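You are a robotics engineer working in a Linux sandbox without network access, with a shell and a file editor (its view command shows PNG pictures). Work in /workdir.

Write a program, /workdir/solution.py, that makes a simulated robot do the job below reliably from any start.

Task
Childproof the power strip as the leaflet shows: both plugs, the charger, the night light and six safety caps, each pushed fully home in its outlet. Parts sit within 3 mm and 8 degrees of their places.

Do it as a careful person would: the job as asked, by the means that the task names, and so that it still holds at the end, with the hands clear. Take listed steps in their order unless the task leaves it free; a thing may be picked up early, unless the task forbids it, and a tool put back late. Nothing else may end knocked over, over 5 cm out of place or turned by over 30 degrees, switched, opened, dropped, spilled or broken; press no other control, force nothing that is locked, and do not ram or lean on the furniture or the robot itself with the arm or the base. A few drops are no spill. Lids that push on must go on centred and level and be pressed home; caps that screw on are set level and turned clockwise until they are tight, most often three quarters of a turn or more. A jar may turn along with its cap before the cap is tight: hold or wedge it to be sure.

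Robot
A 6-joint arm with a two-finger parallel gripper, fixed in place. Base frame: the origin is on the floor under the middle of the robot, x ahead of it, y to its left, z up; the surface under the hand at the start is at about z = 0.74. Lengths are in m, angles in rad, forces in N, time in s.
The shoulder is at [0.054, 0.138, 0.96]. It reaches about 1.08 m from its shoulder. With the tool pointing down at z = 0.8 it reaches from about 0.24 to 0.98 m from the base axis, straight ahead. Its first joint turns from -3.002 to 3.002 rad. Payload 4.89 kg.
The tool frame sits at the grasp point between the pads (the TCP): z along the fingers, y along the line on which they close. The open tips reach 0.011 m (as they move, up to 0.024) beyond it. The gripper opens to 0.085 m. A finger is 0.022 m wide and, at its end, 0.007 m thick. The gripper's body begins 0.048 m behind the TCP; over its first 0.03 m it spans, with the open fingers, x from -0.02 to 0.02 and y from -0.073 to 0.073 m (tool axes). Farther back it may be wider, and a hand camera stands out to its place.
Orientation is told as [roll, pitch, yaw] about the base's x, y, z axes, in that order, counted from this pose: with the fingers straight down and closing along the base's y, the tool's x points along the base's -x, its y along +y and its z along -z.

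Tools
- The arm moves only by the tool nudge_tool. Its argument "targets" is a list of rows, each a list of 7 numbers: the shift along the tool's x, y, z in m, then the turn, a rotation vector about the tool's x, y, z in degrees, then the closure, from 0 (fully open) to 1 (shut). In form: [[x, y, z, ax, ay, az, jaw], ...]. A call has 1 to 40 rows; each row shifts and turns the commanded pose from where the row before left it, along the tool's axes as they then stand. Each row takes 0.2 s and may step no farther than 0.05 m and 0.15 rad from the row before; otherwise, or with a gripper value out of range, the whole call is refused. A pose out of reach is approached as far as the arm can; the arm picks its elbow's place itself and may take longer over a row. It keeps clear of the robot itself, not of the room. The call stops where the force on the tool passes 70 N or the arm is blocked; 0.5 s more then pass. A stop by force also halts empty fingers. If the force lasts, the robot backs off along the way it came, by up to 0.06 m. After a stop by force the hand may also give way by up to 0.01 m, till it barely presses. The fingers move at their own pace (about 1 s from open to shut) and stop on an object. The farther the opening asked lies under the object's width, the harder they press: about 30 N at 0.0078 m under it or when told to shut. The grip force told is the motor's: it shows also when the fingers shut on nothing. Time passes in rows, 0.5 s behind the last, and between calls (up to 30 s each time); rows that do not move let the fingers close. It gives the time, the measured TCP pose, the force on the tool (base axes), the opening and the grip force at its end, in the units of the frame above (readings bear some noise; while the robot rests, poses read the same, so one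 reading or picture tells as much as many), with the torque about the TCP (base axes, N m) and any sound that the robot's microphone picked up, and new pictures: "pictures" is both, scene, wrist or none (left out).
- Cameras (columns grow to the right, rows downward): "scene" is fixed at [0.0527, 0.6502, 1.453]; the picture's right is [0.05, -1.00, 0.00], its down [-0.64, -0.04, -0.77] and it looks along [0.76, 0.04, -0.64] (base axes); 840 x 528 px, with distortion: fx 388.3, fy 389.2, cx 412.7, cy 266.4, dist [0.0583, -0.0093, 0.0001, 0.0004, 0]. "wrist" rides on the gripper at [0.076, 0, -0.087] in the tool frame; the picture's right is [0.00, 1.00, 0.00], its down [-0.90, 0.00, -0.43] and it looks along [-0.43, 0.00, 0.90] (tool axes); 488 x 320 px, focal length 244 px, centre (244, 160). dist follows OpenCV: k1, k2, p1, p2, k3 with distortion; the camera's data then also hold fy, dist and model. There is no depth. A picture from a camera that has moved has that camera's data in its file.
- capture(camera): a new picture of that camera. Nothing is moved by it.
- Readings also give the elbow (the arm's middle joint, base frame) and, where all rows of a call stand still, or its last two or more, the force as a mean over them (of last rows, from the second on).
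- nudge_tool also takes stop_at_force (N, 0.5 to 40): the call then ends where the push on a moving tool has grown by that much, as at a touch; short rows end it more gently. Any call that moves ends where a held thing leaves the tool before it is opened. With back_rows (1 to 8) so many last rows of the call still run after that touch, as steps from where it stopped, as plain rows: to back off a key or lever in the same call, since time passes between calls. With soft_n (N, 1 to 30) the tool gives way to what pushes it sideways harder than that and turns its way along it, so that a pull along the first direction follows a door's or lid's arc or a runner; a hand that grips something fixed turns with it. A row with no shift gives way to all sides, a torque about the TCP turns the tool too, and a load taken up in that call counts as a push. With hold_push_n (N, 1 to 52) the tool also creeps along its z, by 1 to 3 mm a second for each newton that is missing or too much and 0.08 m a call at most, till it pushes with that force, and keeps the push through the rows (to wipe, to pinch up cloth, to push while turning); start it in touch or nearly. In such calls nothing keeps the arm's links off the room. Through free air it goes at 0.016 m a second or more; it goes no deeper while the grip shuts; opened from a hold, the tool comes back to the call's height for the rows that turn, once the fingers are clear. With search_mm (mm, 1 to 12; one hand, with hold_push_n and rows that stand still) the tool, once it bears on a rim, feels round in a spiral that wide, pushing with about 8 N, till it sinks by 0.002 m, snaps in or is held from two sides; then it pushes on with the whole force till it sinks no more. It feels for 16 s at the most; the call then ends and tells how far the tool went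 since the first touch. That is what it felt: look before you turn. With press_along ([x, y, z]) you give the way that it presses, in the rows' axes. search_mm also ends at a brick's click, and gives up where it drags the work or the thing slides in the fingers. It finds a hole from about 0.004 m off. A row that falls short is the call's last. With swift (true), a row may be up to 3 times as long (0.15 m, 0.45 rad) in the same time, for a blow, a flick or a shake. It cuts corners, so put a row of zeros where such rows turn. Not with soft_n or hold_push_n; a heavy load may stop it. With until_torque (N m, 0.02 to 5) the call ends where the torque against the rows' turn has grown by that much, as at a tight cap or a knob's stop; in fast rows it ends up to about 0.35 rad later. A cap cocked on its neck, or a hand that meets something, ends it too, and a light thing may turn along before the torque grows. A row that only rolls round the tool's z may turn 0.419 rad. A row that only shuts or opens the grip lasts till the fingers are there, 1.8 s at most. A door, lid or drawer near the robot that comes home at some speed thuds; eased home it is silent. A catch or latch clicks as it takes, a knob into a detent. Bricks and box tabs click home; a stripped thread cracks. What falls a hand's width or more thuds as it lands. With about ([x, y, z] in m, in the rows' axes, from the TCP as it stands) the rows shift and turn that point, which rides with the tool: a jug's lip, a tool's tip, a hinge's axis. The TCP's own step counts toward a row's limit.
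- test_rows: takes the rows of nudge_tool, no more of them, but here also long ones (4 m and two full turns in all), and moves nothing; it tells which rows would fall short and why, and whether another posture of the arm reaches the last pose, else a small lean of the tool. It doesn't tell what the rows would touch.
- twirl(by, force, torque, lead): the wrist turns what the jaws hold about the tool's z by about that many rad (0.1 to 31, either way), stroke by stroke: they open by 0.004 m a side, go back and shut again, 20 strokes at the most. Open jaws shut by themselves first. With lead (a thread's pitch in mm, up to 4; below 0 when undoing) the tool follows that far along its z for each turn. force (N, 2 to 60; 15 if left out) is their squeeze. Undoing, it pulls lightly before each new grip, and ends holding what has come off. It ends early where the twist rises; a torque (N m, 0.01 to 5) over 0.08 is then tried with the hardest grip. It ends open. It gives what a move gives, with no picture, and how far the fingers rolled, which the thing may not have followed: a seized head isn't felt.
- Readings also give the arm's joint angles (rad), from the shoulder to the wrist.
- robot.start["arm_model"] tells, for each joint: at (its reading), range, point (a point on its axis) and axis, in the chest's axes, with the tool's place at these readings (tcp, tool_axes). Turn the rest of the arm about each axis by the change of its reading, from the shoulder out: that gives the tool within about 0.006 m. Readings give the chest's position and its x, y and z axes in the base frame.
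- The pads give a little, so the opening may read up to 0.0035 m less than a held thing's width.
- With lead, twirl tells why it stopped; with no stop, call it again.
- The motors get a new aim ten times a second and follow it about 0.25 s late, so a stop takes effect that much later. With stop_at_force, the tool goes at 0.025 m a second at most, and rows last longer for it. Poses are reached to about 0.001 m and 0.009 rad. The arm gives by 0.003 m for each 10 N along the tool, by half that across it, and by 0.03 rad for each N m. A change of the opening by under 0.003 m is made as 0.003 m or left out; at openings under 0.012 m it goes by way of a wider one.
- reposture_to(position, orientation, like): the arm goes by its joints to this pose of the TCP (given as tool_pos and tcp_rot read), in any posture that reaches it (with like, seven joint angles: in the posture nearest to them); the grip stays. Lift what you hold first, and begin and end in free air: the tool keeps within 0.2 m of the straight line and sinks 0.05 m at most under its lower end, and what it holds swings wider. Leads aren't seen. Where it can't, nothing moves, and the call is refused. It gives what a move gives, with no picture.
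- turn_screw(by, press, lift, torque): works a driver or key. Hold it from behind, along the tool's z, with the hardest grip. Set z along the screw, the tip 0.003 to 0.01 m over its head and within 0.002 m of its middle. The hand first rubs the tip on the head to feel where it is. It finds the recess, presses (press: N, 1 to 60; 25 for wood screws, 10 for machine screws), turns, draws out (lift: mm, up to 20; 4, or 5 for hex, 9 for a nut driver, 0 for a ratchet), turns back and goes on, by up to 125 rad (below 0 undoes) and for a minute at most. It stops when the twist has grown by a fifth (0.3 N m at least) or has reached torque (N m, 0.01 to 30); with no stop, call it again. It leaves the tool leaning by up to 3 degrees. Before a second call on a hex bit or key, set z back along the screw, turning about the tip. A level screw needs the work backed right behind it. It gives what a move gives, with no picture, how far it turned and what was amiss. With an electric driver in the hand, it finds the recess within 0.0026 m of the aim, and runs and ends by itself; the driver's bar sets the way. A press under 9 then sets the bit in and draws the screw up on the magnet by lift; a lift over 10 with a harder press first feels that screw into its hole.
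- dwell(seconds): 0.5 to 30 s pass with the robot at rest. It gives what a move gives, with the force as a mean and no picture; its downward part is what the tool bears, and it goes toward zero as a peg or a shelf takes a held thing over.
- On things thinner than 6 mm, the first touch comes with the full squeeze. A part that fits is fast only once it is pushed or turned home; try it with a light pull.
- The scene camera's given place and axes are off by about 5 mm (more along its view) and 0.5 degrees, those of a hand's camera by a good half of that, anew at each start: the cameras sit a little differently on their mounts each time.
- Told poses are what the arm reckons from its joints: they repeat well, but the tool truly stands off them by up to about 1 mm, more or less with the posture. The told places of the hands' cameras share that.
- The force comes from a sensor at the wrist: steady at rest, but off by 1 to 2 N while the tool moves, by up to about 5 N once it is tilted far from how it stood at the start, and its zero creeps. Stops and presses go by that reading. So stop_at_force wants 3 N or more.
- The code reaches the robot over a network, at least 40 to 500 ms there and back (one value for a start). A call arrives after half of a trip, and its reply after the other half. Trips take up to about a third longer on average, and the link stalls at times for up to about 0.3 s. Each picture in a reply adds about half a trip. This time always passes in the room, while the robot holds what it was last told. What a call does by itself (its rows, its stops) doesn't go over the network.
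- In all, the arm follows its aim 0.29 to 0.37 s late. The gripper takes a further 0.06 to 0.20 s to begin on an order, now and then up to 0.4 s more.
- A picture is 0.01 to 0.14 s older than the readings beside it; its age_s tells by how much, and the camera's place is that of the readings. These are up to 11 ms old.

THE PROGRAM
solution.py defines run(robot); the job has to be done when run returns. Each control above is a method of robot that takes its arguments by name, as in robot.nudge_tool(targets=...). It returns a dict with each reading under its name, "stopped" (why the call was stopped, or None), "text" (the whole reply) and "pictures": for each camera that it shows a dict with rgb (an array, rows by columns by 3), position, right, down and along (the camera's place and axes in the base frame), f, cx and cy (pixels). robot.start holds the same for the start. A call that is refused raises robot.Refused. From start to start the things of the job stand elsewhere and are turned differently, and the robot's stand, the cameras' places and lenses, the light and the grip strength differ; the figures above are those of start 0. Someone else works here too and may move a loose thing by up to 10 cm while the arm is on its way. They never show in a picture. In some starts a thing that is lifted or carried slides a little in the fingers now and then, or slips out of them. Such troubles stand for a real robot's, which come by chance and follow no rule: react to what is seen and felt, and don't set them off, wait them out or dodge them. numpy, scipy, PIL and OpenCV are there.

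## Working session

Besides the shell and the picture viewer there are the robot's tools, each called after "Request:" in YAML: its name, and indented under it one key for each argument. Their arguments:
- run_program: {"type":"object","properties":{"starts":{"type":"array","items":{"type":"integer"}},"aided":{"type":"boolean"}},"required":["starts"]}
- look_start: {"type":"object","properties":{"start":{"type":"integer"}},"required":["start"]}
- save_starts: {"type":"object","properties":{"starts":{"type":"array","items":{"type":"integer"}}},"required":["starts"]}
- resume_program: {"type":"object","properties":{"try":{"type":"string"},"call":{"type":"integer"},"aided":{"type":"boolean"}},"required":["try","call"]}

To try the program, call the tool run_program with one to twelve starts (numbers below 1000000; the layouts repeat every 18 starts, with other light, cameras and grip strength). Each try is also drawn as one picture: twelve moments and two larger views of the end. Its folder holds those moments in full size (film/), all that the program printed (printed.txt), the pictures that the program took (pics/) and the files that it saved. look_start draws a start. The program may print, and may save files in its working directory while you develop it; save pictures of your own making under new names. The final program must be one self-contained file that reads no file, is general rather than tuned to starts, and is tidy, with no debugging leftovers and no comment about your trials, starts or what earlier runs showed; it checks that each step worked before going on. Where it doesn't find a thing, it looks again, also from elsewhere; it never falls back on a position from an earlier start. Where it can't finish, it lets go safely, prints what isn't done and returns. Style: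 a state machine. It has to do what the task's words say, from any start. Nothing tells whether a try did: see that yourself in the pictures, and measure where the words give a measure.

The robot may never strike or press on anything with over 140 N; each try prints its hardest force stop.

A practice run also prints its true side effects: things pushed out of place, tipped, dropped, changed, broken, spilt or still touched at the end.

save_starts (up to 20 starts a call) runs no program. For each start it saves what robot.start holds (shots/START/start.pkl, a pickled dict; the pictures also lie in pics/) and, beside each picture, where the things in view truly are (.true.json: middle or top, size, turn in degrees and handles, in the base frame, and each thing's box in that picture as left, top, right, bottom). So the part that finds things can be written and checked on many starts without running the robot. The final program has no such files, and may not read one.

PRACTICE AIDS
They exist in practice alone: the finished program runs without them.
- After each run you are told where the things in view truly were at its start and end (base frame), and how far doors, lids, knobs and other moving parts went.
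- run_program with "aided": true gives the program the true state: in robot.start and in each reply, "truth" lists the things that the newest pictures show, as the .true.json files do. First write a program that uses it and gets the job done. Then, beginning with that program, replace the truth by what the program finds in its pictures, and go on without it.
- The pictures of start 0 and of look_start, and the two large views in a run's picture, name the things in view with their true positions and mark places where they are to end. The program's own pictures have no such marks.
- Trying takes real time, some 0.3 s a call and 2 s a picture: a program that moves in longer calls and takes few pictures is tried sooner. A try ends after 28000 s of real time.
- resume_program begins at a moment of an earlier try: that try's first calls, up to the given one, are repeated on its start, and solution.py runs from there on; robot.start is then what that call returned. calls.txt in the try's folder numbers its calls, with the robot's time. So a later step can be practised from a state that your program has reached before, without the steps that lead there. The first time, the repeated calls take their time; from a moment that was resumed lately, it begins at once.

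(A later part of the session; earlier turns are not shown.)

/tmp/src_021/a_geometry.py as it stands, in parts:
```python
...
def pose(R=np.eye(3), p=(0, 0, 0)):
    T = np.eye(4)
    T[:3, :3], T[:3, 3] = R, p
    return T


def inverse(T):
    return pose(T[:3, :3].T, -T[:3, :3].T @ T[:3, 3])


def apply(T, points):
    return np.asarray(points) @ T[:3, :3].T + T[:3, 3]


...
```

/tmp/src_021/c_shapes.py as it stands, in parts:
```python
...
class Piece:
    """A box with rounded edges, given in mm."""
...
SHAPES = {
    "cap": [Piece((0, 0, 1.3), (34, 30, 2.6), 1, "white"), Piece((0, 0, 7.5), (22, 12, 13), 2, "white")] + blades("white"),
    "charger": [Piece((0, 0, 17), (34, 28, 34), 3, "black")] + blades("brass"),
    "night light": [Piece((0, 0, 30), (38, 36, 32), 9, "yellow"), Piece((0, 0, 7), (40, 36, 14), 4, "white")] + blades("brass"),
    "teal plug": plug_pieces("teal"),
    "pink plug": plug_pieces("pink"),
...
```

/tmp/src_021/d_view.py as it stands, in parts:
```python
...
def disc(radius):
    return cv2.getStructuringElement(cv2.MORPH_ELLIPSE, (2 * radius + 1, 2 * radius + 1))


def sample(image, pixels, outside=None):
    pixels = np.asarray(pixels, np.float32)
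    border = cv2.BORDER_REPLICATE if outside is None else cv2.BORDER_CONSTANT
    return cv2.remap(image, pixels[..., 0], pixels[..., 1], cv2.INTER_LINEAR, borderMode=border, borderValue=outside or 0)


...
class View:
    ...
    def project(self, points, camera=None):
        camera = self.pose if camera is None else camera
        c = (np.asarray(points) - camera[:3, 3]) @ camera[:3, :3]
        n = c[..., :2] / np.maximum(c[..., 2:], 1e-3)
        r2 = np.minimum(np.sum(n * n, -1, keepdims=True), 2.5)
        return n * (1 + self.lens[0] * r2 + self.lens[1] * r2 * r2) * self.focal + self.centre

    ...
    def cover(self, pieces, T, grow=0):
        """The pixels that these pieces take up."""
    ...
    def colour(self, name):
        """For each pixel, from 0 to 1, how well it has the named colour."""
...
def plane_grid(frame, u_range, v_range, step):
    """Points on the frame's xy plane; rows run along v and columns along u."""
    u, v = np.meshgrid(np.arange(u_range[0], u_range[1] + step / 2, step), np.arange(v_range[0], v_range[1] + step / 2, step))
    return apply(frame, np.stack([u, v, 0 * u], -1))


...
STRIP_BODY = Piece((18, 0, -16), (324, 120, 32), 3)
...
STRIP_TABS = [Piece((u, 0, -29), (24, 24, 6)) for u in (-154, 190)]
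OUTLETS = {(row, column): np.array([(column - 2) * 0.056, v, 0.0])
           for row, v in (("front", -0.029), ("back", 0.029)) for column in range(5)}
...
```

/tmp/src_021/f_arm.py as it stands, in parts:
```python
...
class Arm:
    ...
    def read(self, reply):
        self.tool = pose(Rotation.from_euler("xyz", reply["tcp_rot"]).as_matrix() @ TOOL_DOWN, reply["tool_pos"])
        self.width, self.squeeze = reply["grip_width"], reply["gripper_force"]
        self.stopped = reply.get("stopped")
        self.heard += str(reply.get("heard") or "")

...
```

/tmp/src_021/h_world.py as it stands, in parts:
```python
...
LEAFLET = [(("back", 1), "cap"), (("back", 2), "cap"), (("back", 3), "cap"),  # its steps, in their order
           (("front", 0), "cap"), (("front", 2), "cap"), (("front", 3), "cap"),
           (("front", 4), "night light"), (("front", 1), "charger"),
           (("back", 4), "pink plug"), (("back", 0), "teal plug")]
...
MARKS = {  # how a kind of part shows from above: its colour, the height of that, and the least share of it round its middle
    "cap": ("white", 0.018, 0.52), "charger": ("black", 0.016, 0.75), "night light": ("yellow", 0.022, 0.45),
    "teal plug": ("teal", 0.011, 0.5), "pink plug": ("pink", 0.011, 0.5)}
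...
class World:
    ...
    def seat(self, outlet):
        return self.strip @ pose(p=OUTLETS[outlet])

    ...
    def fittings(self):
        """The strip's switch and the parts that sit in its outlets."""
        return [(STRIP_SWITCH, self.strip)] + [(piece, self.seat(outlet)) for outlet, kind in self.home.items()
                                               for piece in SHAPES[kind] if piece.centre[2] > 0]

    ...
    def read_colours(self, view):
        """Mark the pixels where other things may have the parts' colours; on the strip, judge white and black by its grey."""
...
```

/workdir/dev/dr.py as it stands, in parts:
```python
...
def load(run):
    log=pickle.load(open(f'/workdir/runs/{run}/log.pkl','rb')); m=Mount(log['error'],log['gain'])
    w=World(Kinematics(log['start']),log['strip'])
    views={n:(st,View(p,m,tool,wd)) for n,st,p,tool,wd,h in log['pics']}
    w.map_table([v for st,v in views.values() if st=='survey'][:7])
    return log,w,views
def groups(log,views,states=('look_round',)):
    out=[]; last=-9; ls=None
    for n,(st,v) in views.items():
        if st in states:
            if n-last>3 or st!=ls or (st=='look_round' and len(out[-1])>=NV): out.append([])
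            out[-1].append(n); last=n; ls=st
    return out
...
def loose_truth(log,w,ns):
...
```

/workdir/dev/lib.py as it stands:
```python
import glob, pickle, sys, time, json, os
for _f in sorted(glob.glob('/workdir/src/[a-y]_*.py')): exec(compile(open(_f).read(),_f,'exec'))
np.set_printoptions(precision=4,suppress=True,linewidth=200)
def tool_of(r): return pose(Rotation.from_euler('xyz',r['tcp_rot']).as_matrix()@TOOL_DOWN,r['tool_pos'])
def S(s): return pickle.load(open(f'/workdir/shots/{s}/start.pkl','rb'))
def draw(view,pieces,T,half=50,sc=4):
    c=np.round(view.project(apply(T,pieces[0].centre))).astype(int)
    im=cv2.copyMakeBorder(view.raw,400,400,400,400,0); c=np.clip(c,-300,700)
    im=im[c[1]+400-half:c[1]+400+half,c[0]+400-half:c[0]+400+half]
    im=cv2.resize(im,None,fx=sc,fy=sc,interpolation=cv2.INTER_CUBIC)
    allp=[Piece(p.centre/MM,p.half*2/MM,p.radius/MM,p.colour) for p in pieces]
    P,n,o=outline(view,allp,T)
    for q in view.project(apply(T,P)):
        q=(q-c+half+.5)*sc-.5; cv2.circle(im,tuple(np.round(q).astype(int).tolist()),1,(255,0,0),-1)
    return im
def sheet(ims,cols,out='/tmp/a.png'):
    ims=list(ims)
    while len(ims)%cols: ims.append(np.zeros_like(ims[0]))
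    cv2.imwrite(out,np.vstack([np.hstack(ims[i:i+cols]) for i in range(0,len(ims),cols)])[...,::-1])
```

View /tmp/a.png

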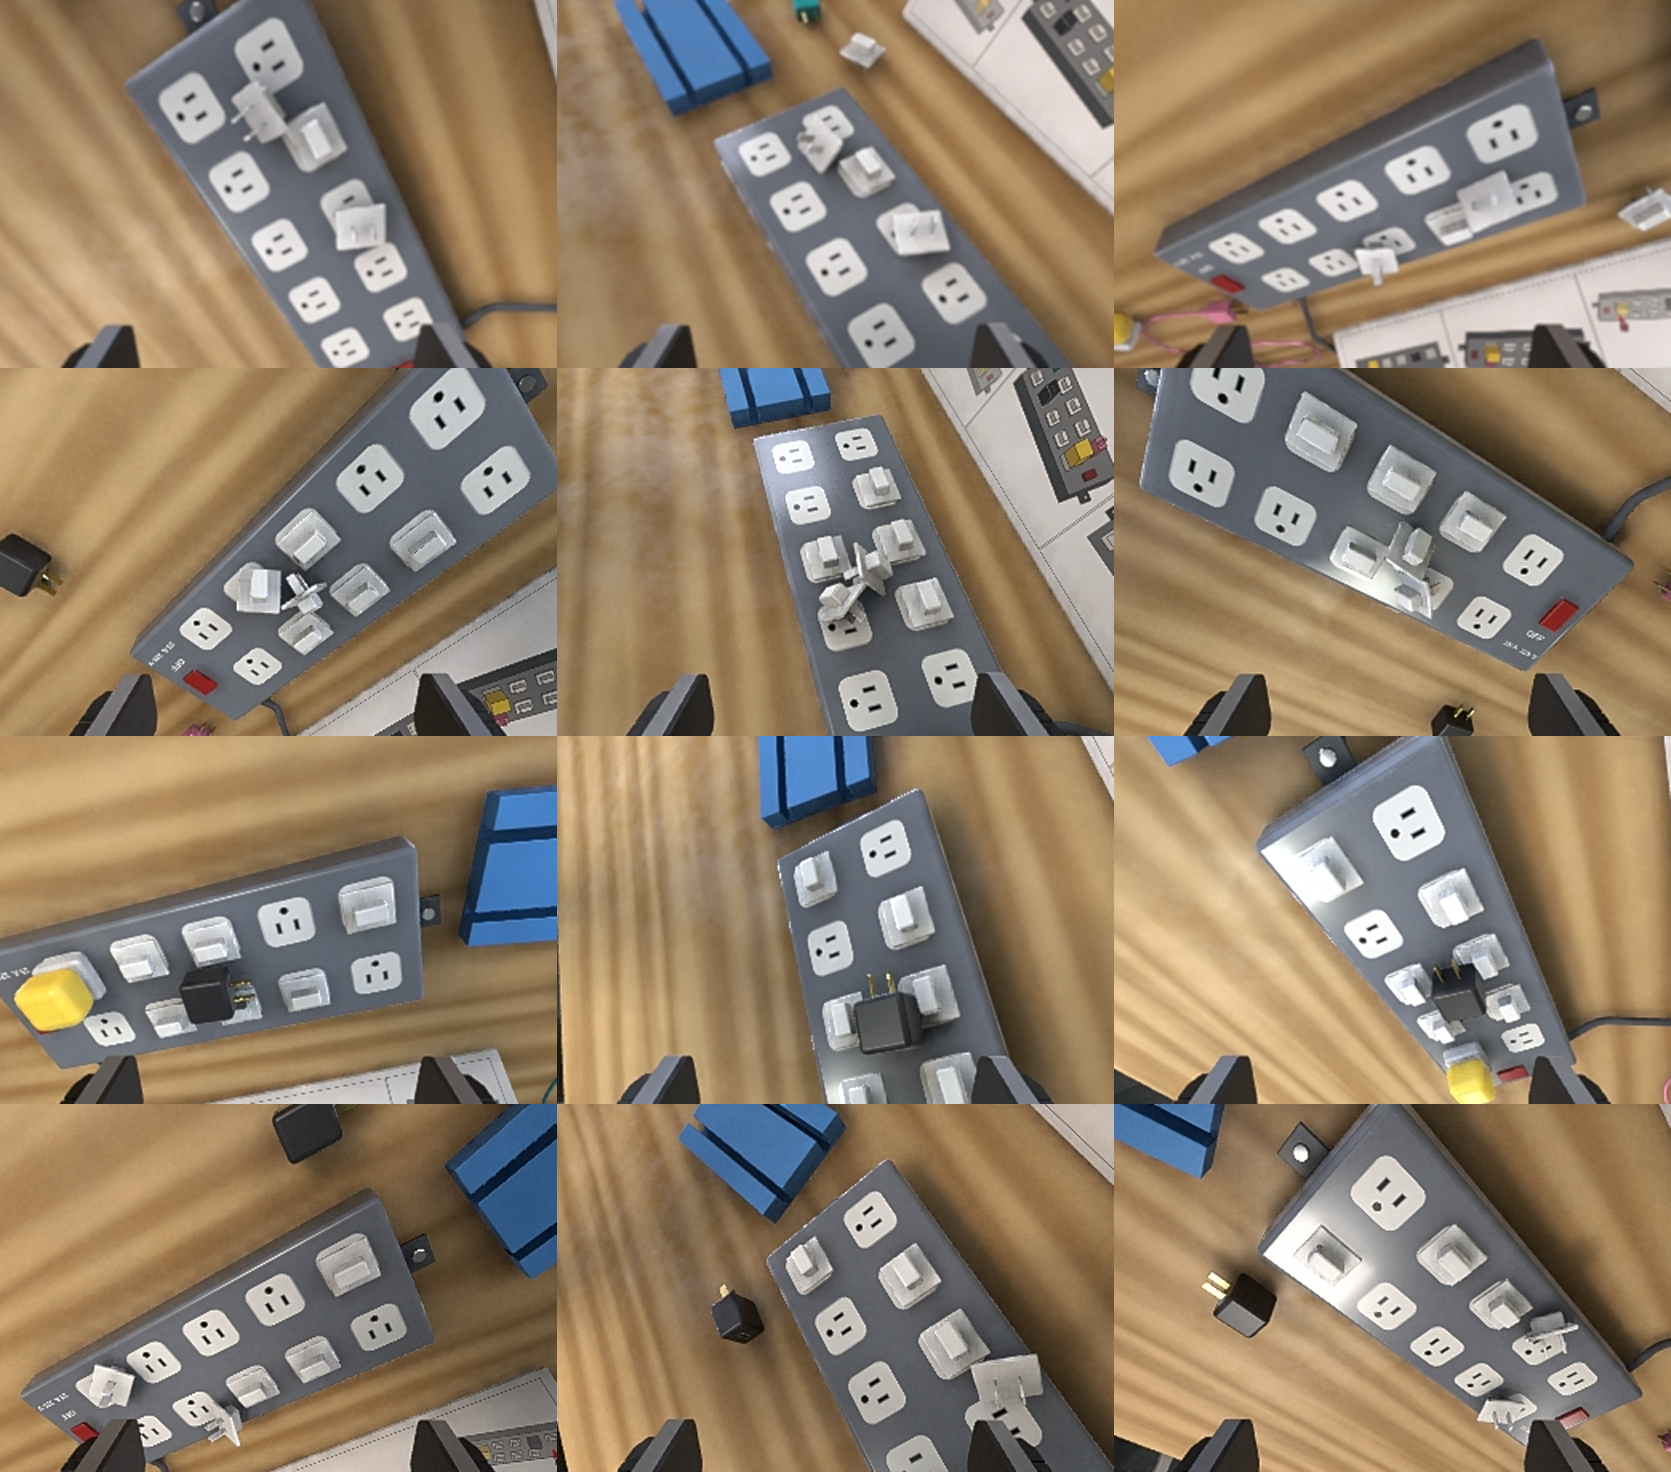

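```bash
cd /workdir && cat > dev/ev.py <<'E'
exec(open('/workdir/dev/dr.py').read())
import os
def dataset():
    if os.path.exists('/tmp/ds.pkl'): return pickle.load(open('/tmp/ds.pkl','rb'))
    out=[]
    for run in sorted(glob.glob('/workdir/runs/022_*')):
        log,w,views=load(os.path.basename(run))
        for st in ('look_round','locate'):
          for g in groups(log,views,(st,)):
            ex=log['extra'][g[0]]
            if len(g)<2 or np.abs(apply(inverse(w.strip),ex['place'])[:2]).max()>.2 or abs(apply(inverse(w.strip),ex['place'])[1])>.075: continue
            out.append(dict(name=f'{run[-2:]}#{g[0]}',st=st,w=w,home=ex['home'],place=ex['place'],kind=dict(LEAFLET)[ex['outlet']],views=[views[n][1] for n in g],truth=loose_truth(log,w,g)))
    pickle.dump(out,open('/tmp/ds.pkl','wb')); return out
if __name__=='__main__':
    D=dataset(); print(len(D),[(d['name'],d['kind'][:2],len(d['views'])) for d in D])
    ims=[]
    for name in sys.argv[1:]:
        d=[d for d in D if d['name']==name][0]; w=d['w']; w.home=d['home']
        for v in d['views'][:3]:
            w.read_colours(v); m=v.colour(SHAPES[d['kind']][0].colour)
            im=np.dstack([m*~v.unknown,m,m*v.unknown])*255
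            ims.append(np.hstack([v.raw,im.astype(np.uint8)])[:240].reshape(240,2,488,3)[:,:,84:404].reshape(240,640,3))
    sheet(ims,3)
E
python3 dev/ev.py 47#98 44#422 41#508 43#652
```

```text
108 [('41#98', 'ca', 3), ('41#196', 'ca', 3), ('41#264', 'ca', 3), ('41#294', 'ca', 3), ('41#359', 'ca', 3), ('41#442', 'ni', 3), ('41#508', 'ch', 3), ('41#522', 'ch', 3), ('41#536', 'ch', 3), ('41#564', 'ch', 3), ('41#638', 'pi', 3), ('41#688', 'pi', 3), ('41#739', 'te', 3), ('41#251', 'ca', 2), ('41#280', 'ca', 2), ('41#344', 'ca', 2), ('41#514', 'ch', 4), ('41#528', 'ch', 4), ('41#556', 'ch', 4), ('41#644', 'pi', 2), ('41#745', 'te', 2), ('43#49', 'ca', 3), ('43#132', 'ca', 3), ('43#185', 'ca', 3), ('43#201', 'ca', 3), ('43#213', 'ca', 3), ('43#244', 'ca', 3), ('43#329', 'ca', 3), ('43#343', 'ca', 3), ('43#357', 'ca', 3), ('43#385', 'ca', 3), ('43#436', 'ca', 3), ('43#457', 'ca', 3), ('43#473', 'ca', 3), ('43#652', 'ch', 3), ('43#688', 'ch', 3), ('43#955', 'pi', 3), ('43#169', 'ca', 6), ('43#191', 'ca', 2), ('43#207', 'ca', 3), ('43#335', 'ca', 4), ('43#349', 'ca', 4), ('43#363', 'ca', 9), ('43#442', 'ca', 5), ('43#463', 'ca', 2), ('43#694', 'ch', 2), ('44#48', 'ca', 3), ('44#132', 'ca', 3), ('44#182', 'ca', 3), ('44#251', 'ca', 3), ('44#275', 'ca', 3), ('44#289', 'ca', 3), ('44#303', 'ca', 3), ('44#317', 'ca', 3), ('44#338', 'ca', 3), ('44#422', 'ca', 3), ('44#436', 'ca', 3), ('44#464', 'ca', 3), ('44#487', 'ca', 3), ('44#507', 'ni', 3), ('44#33', 'ca', 2), ('44#188', 'ca', 2), ('44#267', 'ca', 4), ('44#281', 'ca', 4), ('44#295', 'ca', 4), ('44#309', 'ca', 4), ('44#323', 'ca', 2), ('44#344', 'ca', 2), ('44#428', 'ca', 4), ('44#456', 'ca', 4), ('44#470', 'ca', 4), ('44#513', 'ni', 2), ('47#45', 'ca', 3), ('47#98', 'ca', 3), ('47#151', 'ca', 3), ('47#174', 'ca', 3), ('47#190',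 'ca', 3), ('47#211', 'ca', 3), ('47#225', 'ca', 3), ('47#235', 'ca', 3), ('47#304', 'ca', 3), ('47#357', 'ca', 3), ('47#371', 'ca', 3), ('47#385', 'ca', 3), ('47#395', 'ca', 3), ('47#405', 'ca', 3), ('47#419', 'ca', 3), ('47#429', 'ca', 3), ('47#451', 'ca', 3), ('47#473', 'ni', 3), ('47#585', 'pi', 3), ('47#652', 'te', 3), ('47#703', 'te', 3), ('47#129', 'ca', 6), ('47#157', 'ca', 4), ('47#180', 'ca', 2), ('47#217', 'ca', 4), ('47#231', 'ca', 2), ('47#271', 'ca', 2), ('47#363', 'ca', 4), ('47#377', 'ca', 4), ('47#391', 'ca', 2), ('47#401', 'ca', 2), ('47#411', 'ca', 4), ('47#425', 'ca', 2), ('47#591', 'pi', 2), ('47#658', 'te', 2), ('47#709', 'te', 2)]
```

View /tmp/a.png

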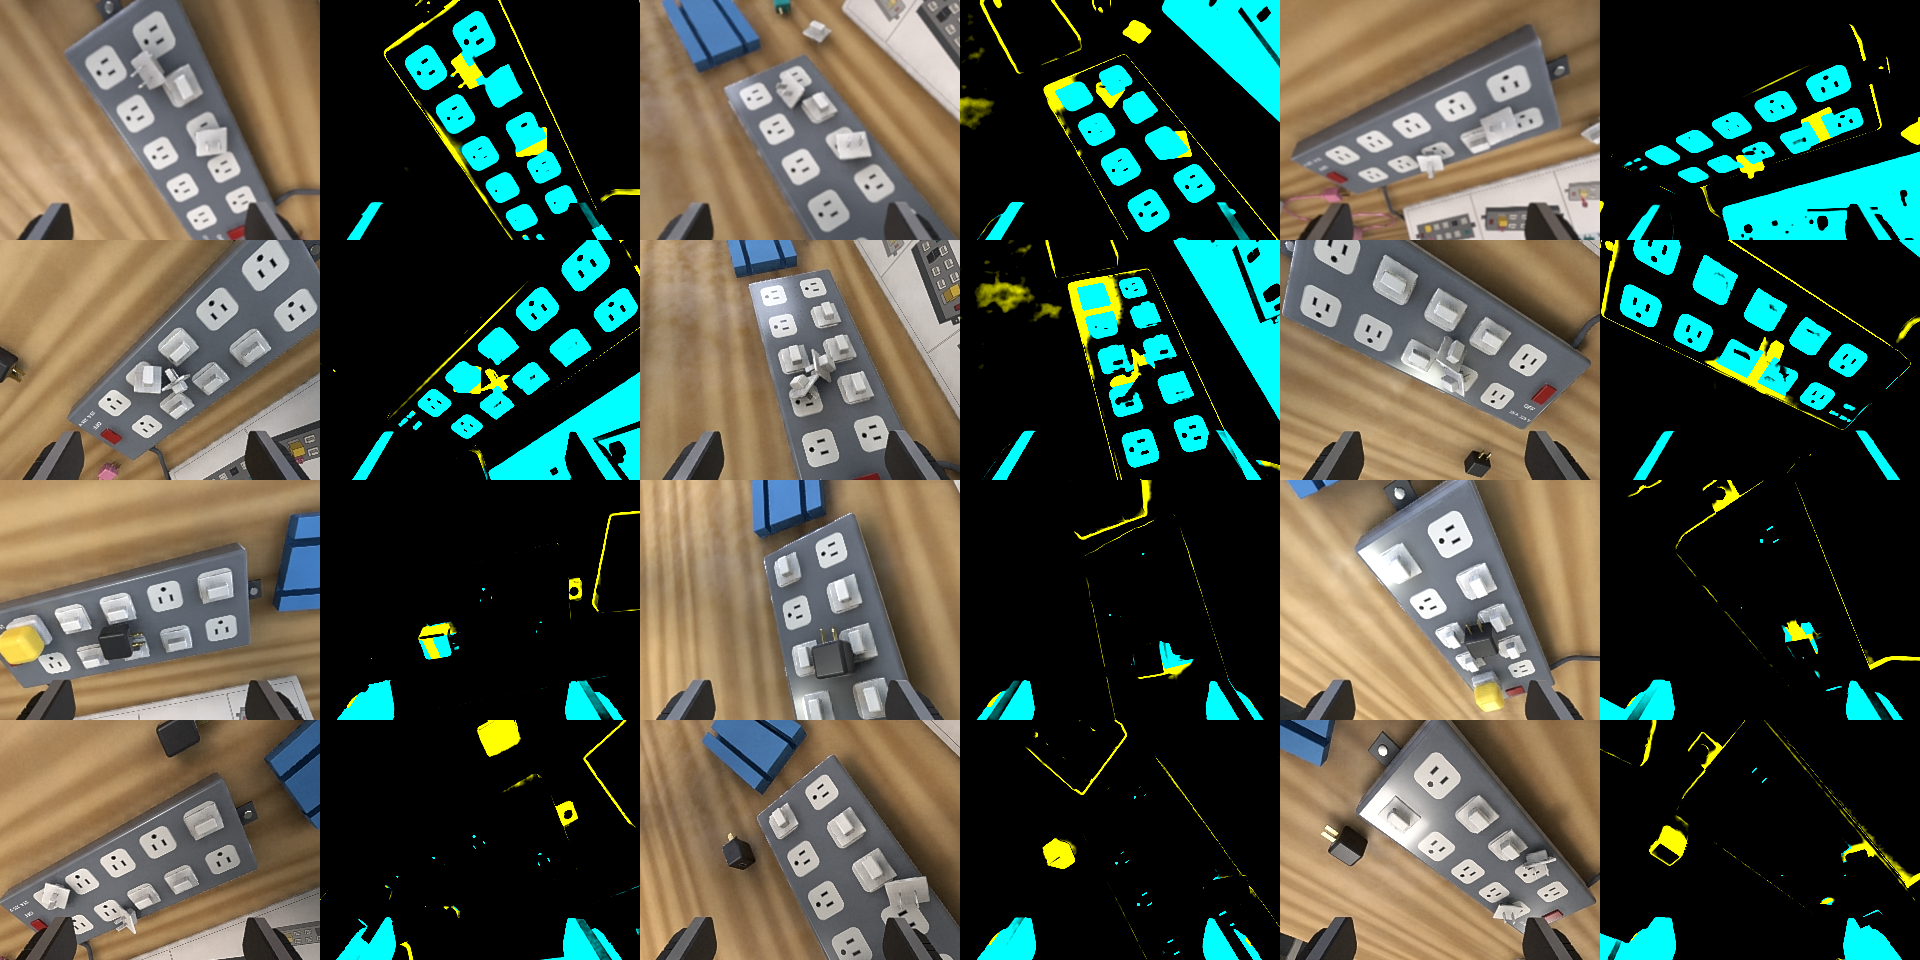

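```bash
cd /workdir && cat > dev/ev2.py <<'E'
exec(open('/workdir/dev/ev.py').read().split("if __name__")[0])
D=dataset()
def evidence(w,v,colour):
    w.read_colours(v)
    white=v.colour('white')
    tall=np.any([v.cover([p],T,1) for p,T in w.fittings() if p.colour!='white'],0)
    if colour=='white':
        return white, v.hidden|tall|(v.unknown&(white>.3))
    if colour=='black':
        body=v.cover([STRIP_BODY]+STRIP_TABS,w.strip,1)
        faces=np.any([v.cover([Piece((0,-2.6,0),(31,28,.5))],w.seat(o)) for o in OUTLETS],0)
        img=np.where(faces,1-white,v.colour('black'))
        return img, v.hidden|tall|(body&~faces&(img<.5)&(white<.5)&(v.colour('plain')>.5))
    return v.colour(colour), v.hidden
def maps(d,kind,h):
    w=d['w']; w.home=d['home']; colour=MARKS[kind][0]
    if ('ev',kind) not in d: d['ev',kind]=[evidence(w,v,colour) for v in d['views'][:4]]
    grid=plane_grid(w.strip@pose(p=Z*h),(-.18,.2),(-.09,.09),.002)
    P,N=[],[]
    for v,(img,bl) in zip(d['views'],d['ev',kind]):
        px=v.project(grid); k=sample(np.float32(~bl),px,0.); s=sample(np.float32(img),px)
        P.append(k*s); N.append(k*(1-s))
    return grid,np.array(P),np.array(N)
def test(kind,f,heights,sigma,sts=('look_round','locate'),minv=3,verbose=False):
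    hits,fps=[],[]
    for d in D:
        if d['st'] not in sts or len(d['views'])<minv: continue
        if kind=='charger' and 'charger' in d['home'].values(): continue
        Ps,Ns=0,0
        for h in heights:
            grid,P,N=maps(d,kind,h); Ps=Ps+P/len(heights); Ns=Ns+N/len(heights)
        B=lambda A:np.array([cv2.GaussianBlur(a,(0,0),sigma/.002) for a in A])
        S=f(B(Ps),B(Ns)).astype(np.float32)
        q=apply(inverse(d['w'].strip),grid); on=(np.abs(q[...,0]-.018)<.162)&(np.abs(q[...,1])<.06)&(np.linalg.norm((grid-d['place'])[...,:2],axis=2)<(.1 if d['st']=='look_round' else .06))
        pk=np.argwhere(on&(S==cv2.dilate(S,disc(12))))
        T=[t for t in d['truth'] if t[0]==kind]
        for t in T:
            if t[3][2]>0 and np.linalg.norm((t[1]-d['place'])[:2])<(.09 if d['st']=='look_round' else .05) and sum(np.linalg.norm(t[1]-o[1])<.04 for o in T)==1:
                c=[(S[tuple(p)],np.linalg.norm((grid[tuple(p)]-t[1])[:2])) for p in pk if np.linalg.norm((grid[tuple(p)]-t[1])[:2])<.025]
                hits.append((*(max(c) if c else (-1,.03)),d['name']))
        fp=[S[tuple(p)] for p in pk if all(np.linalg.norm((grid[tuple(p)]-t[1])[:2])>.035 for t in d['truth'])]
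        fps.append((max(fp,default=-1),d['name']))
    h=np.array([x[:2] for x in hits]); fp=np.array([x[0] for x in fps])
    print(f"n{len(h)} score pct0/10/50",np.percentile(h[:,0],[0,10,50]).round(2),'err50/90/max',(np.percentile(h[:,1],[50,90,100])*1000).round(1),'fp50/90/max',np.percentile(fp,[50,90,100]).round(2))
    if verbose: print(sorted(hits)[:6],sorted(fps)[-4:])
if __name__=='__main__':
  for kind in ('cap','charger'):
    for name,f in dict(ratio3=lambda P,N:P.mean(0)/np.maximum((P+N).mean(0),.3),ratio5=lambda P,N:P.mean(0)/np.maximum((P+N).mean(0),.5),diff=lambda P,N:(P-N).mean(0),
                       notneg=lambda P,N:1-N.mean(0),mix=lambda P,N:.5*np.median(P,0)+1-N.mean(0),mix2=lambda P,N:np.minimum(np.median(P,0),.2)+1-N.mean(0)).items():
        for heights,sigma in (((.016,),.008),((.01,.016,.022),.006)):
            print(kind,name,len(heights),sigma,end=' '); test(kind,f,heights,sigma)
E
python3 dev/ev2.py
```

```text
cap ratio3 1 0.008 n43 score pct0/10/50 [-1.    0.53  0.73] err50/90/max [ 4.5  7.4 30. ] fp50/90/max [0.42 0.62 0.79]
cap ratio3 3 0.006 n43 score pct0/10/50 [-1.    0.61  0.82] err50/90/max [ 5.3  7.7 30. ] fp50/90/max [0.5  0.72 0.87]
cap ratio5 1 0.008 n43 score pct0/10/50 [-1.    0.53  0.71] err50/90/max [ 4.5  8.8 30. ] fp50/90/max [0.39 0.57 0.7 ]
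cap ratio5 3 0.006 n43 score pct0/10/50 [-1.    0.61  0.8 ] err50/90/max [ 5.5  9.5 30. ] fp50/90/max [0.43 0.6  0.75]
cap diff 1 0.008 n43 score pct0/10/50 [-1.    0.04  0.24] err50/90/max [ 4.9  7.6 30. ] fp50/90/max [-0.04  0.08  0.22]
cap diff 3 0.006 n43 score pct0/10/50 [-1.    0.15  0.36] err50/90/max [ 5.6  8.6 30. ] fp50/90/max [0.02 0.15 0.32]
cap notneg 1 0.008 n43 score pct0/10/50 [-1.    0.65  0.88] err50/90/max [ 6.6 23.4 30. ] fp50/90/max [0.88 0.93 0.99]
cap notneg 3 0.006 n43 score pct0/10/50 [-1.    0.75  0.93] err50/90/max [ 5.6 17.  30. ] fp50/90/max [0.93 0.96 1.  ]
cap mix 1 0.008 n43 score pct0/10/50 [-1.    0.92  1.06] err50/90/max [ 4.8  9.7 30. ] fp50/90/max [0.88 0.99 1.09]
cap mix 3 0.006 n43 score pct0/10/50 [-1.    0.98  1.16] err50/90/max [ 6.2  9.6 30. ] fp50/90/max [0.93 1.   1.17]
cap mix2 1 0.008 n43 score pct0/10/50 [-1.    0.93  1.06] err50/90/max [ 5.7 13.  30. ] fp50/90/max [0.9  1.08 1.15]
cap mix2 3 0.006 n43 score pct0/10/50 [-1.    0.97  1.11] err50/90/max [ 5.6 10.9 30. ] fp50/90/max [0.95 1.1  1.18]
charger ratio3 1 0.008 n6 score pct0/10/50 [0.95 0.96 0.96] err50/90/max [11.3 15.1 15.2] fp50/90/max [0.1  0.28 0.71]
charger ratio3 3 0.006 n6 score pct0/10/50 [0.97 0.97 0.98] err50/90/max [12.9 16.6 17.6] fp50/90/max [0.13 0.39 0.84]
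charger ratio5 1 0.008 n6 score pct0/10/50 [0.95 0.96 0.96] err50/90/max [11.3 15.1 15.2] fp50/90/max [0.09 0.26 0.52]
charger ratio5 3 0.006 n6 score pct0/10/50 [0.97 0.97 0.98] err50/90/max [12.9 16.6 17.6] fp50/90/max [0.12 0.32 0.52]
charger diff 1 0.008 n6 score pct0/10/50 [0.62 0.66 0.71] err50/90/max [13.8 15.  15.6] fp50/90/max [-0.11 -0.06  0.14]
charger diff 3 0.006 n6 score pct0/10/50 [0.71 0.74 0.81] err50/90/max [15.1 16.2 16.7] fp50/90/max [-0.06 -0.02  0.21]
charger notneg 1 0.008 n6 score pct0/10/50 [0.97 0.97 0.98] err50/90/max [11.7 14.4 15.9] fp50/90/max [0.9  0.94 0.99]
charger notneg 3 0.006 n6 score pct0/10/50 [0.98 0.98 0.98] err50/90/max [11.9 14.5 15.9] fp50/90/max [0.94 0.98 1.  ]
charger mix 1 0.008 n6 score pct0/10/50 [1.31 1.33 1.36] err50/90/max [10.  14.2 15.6] fp50/90/max [0.9  0.93 1.03]
charger mix 3 0.006 n6 score pct0/10/50 [1.38 1.39 1.4 ] err50/90/max [12.1 16.2 16.7] fp50/90/max [0.94 0.97 1.07]
charger mix2 1 0.008 n6 score pct0/10/50 [1.17 1.17 1.18] err50/90/max [11.7 14.4 15.9] fp50/90/max [0.89 0.93 1.11]
charger mix2 3 0.006 n6 score pct0/10/50 [1.18 1.18 1.18] err50/90/max [11.9 14.5 15.9] fp50/90/max [0.94 0.97 1.16]
```

```bash
cd /workdir; ls; cat mk.sh; wc -l src/*.py
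```

```text
__pycache__
dev
mk.sh
pics
runs
shots
solution.py
src
start0
#!/bin/bash
cd /workdir; cat src/[a-y]_*.py "$@" > solution.py; python3 -m py_compile solution.py && wc -l solution.py
   90 src/a_geometry.py
   60 src/b_kin.py
  121 src/c_shapes.py
  243 src/d_view.py
  183 src/e_fit.py
   87 src/f_arm.py
  118 src/g_space.py
  194 src/h_world.py
  274 src/i_grips.py
  455 src/k_job.py
 1825 total
```

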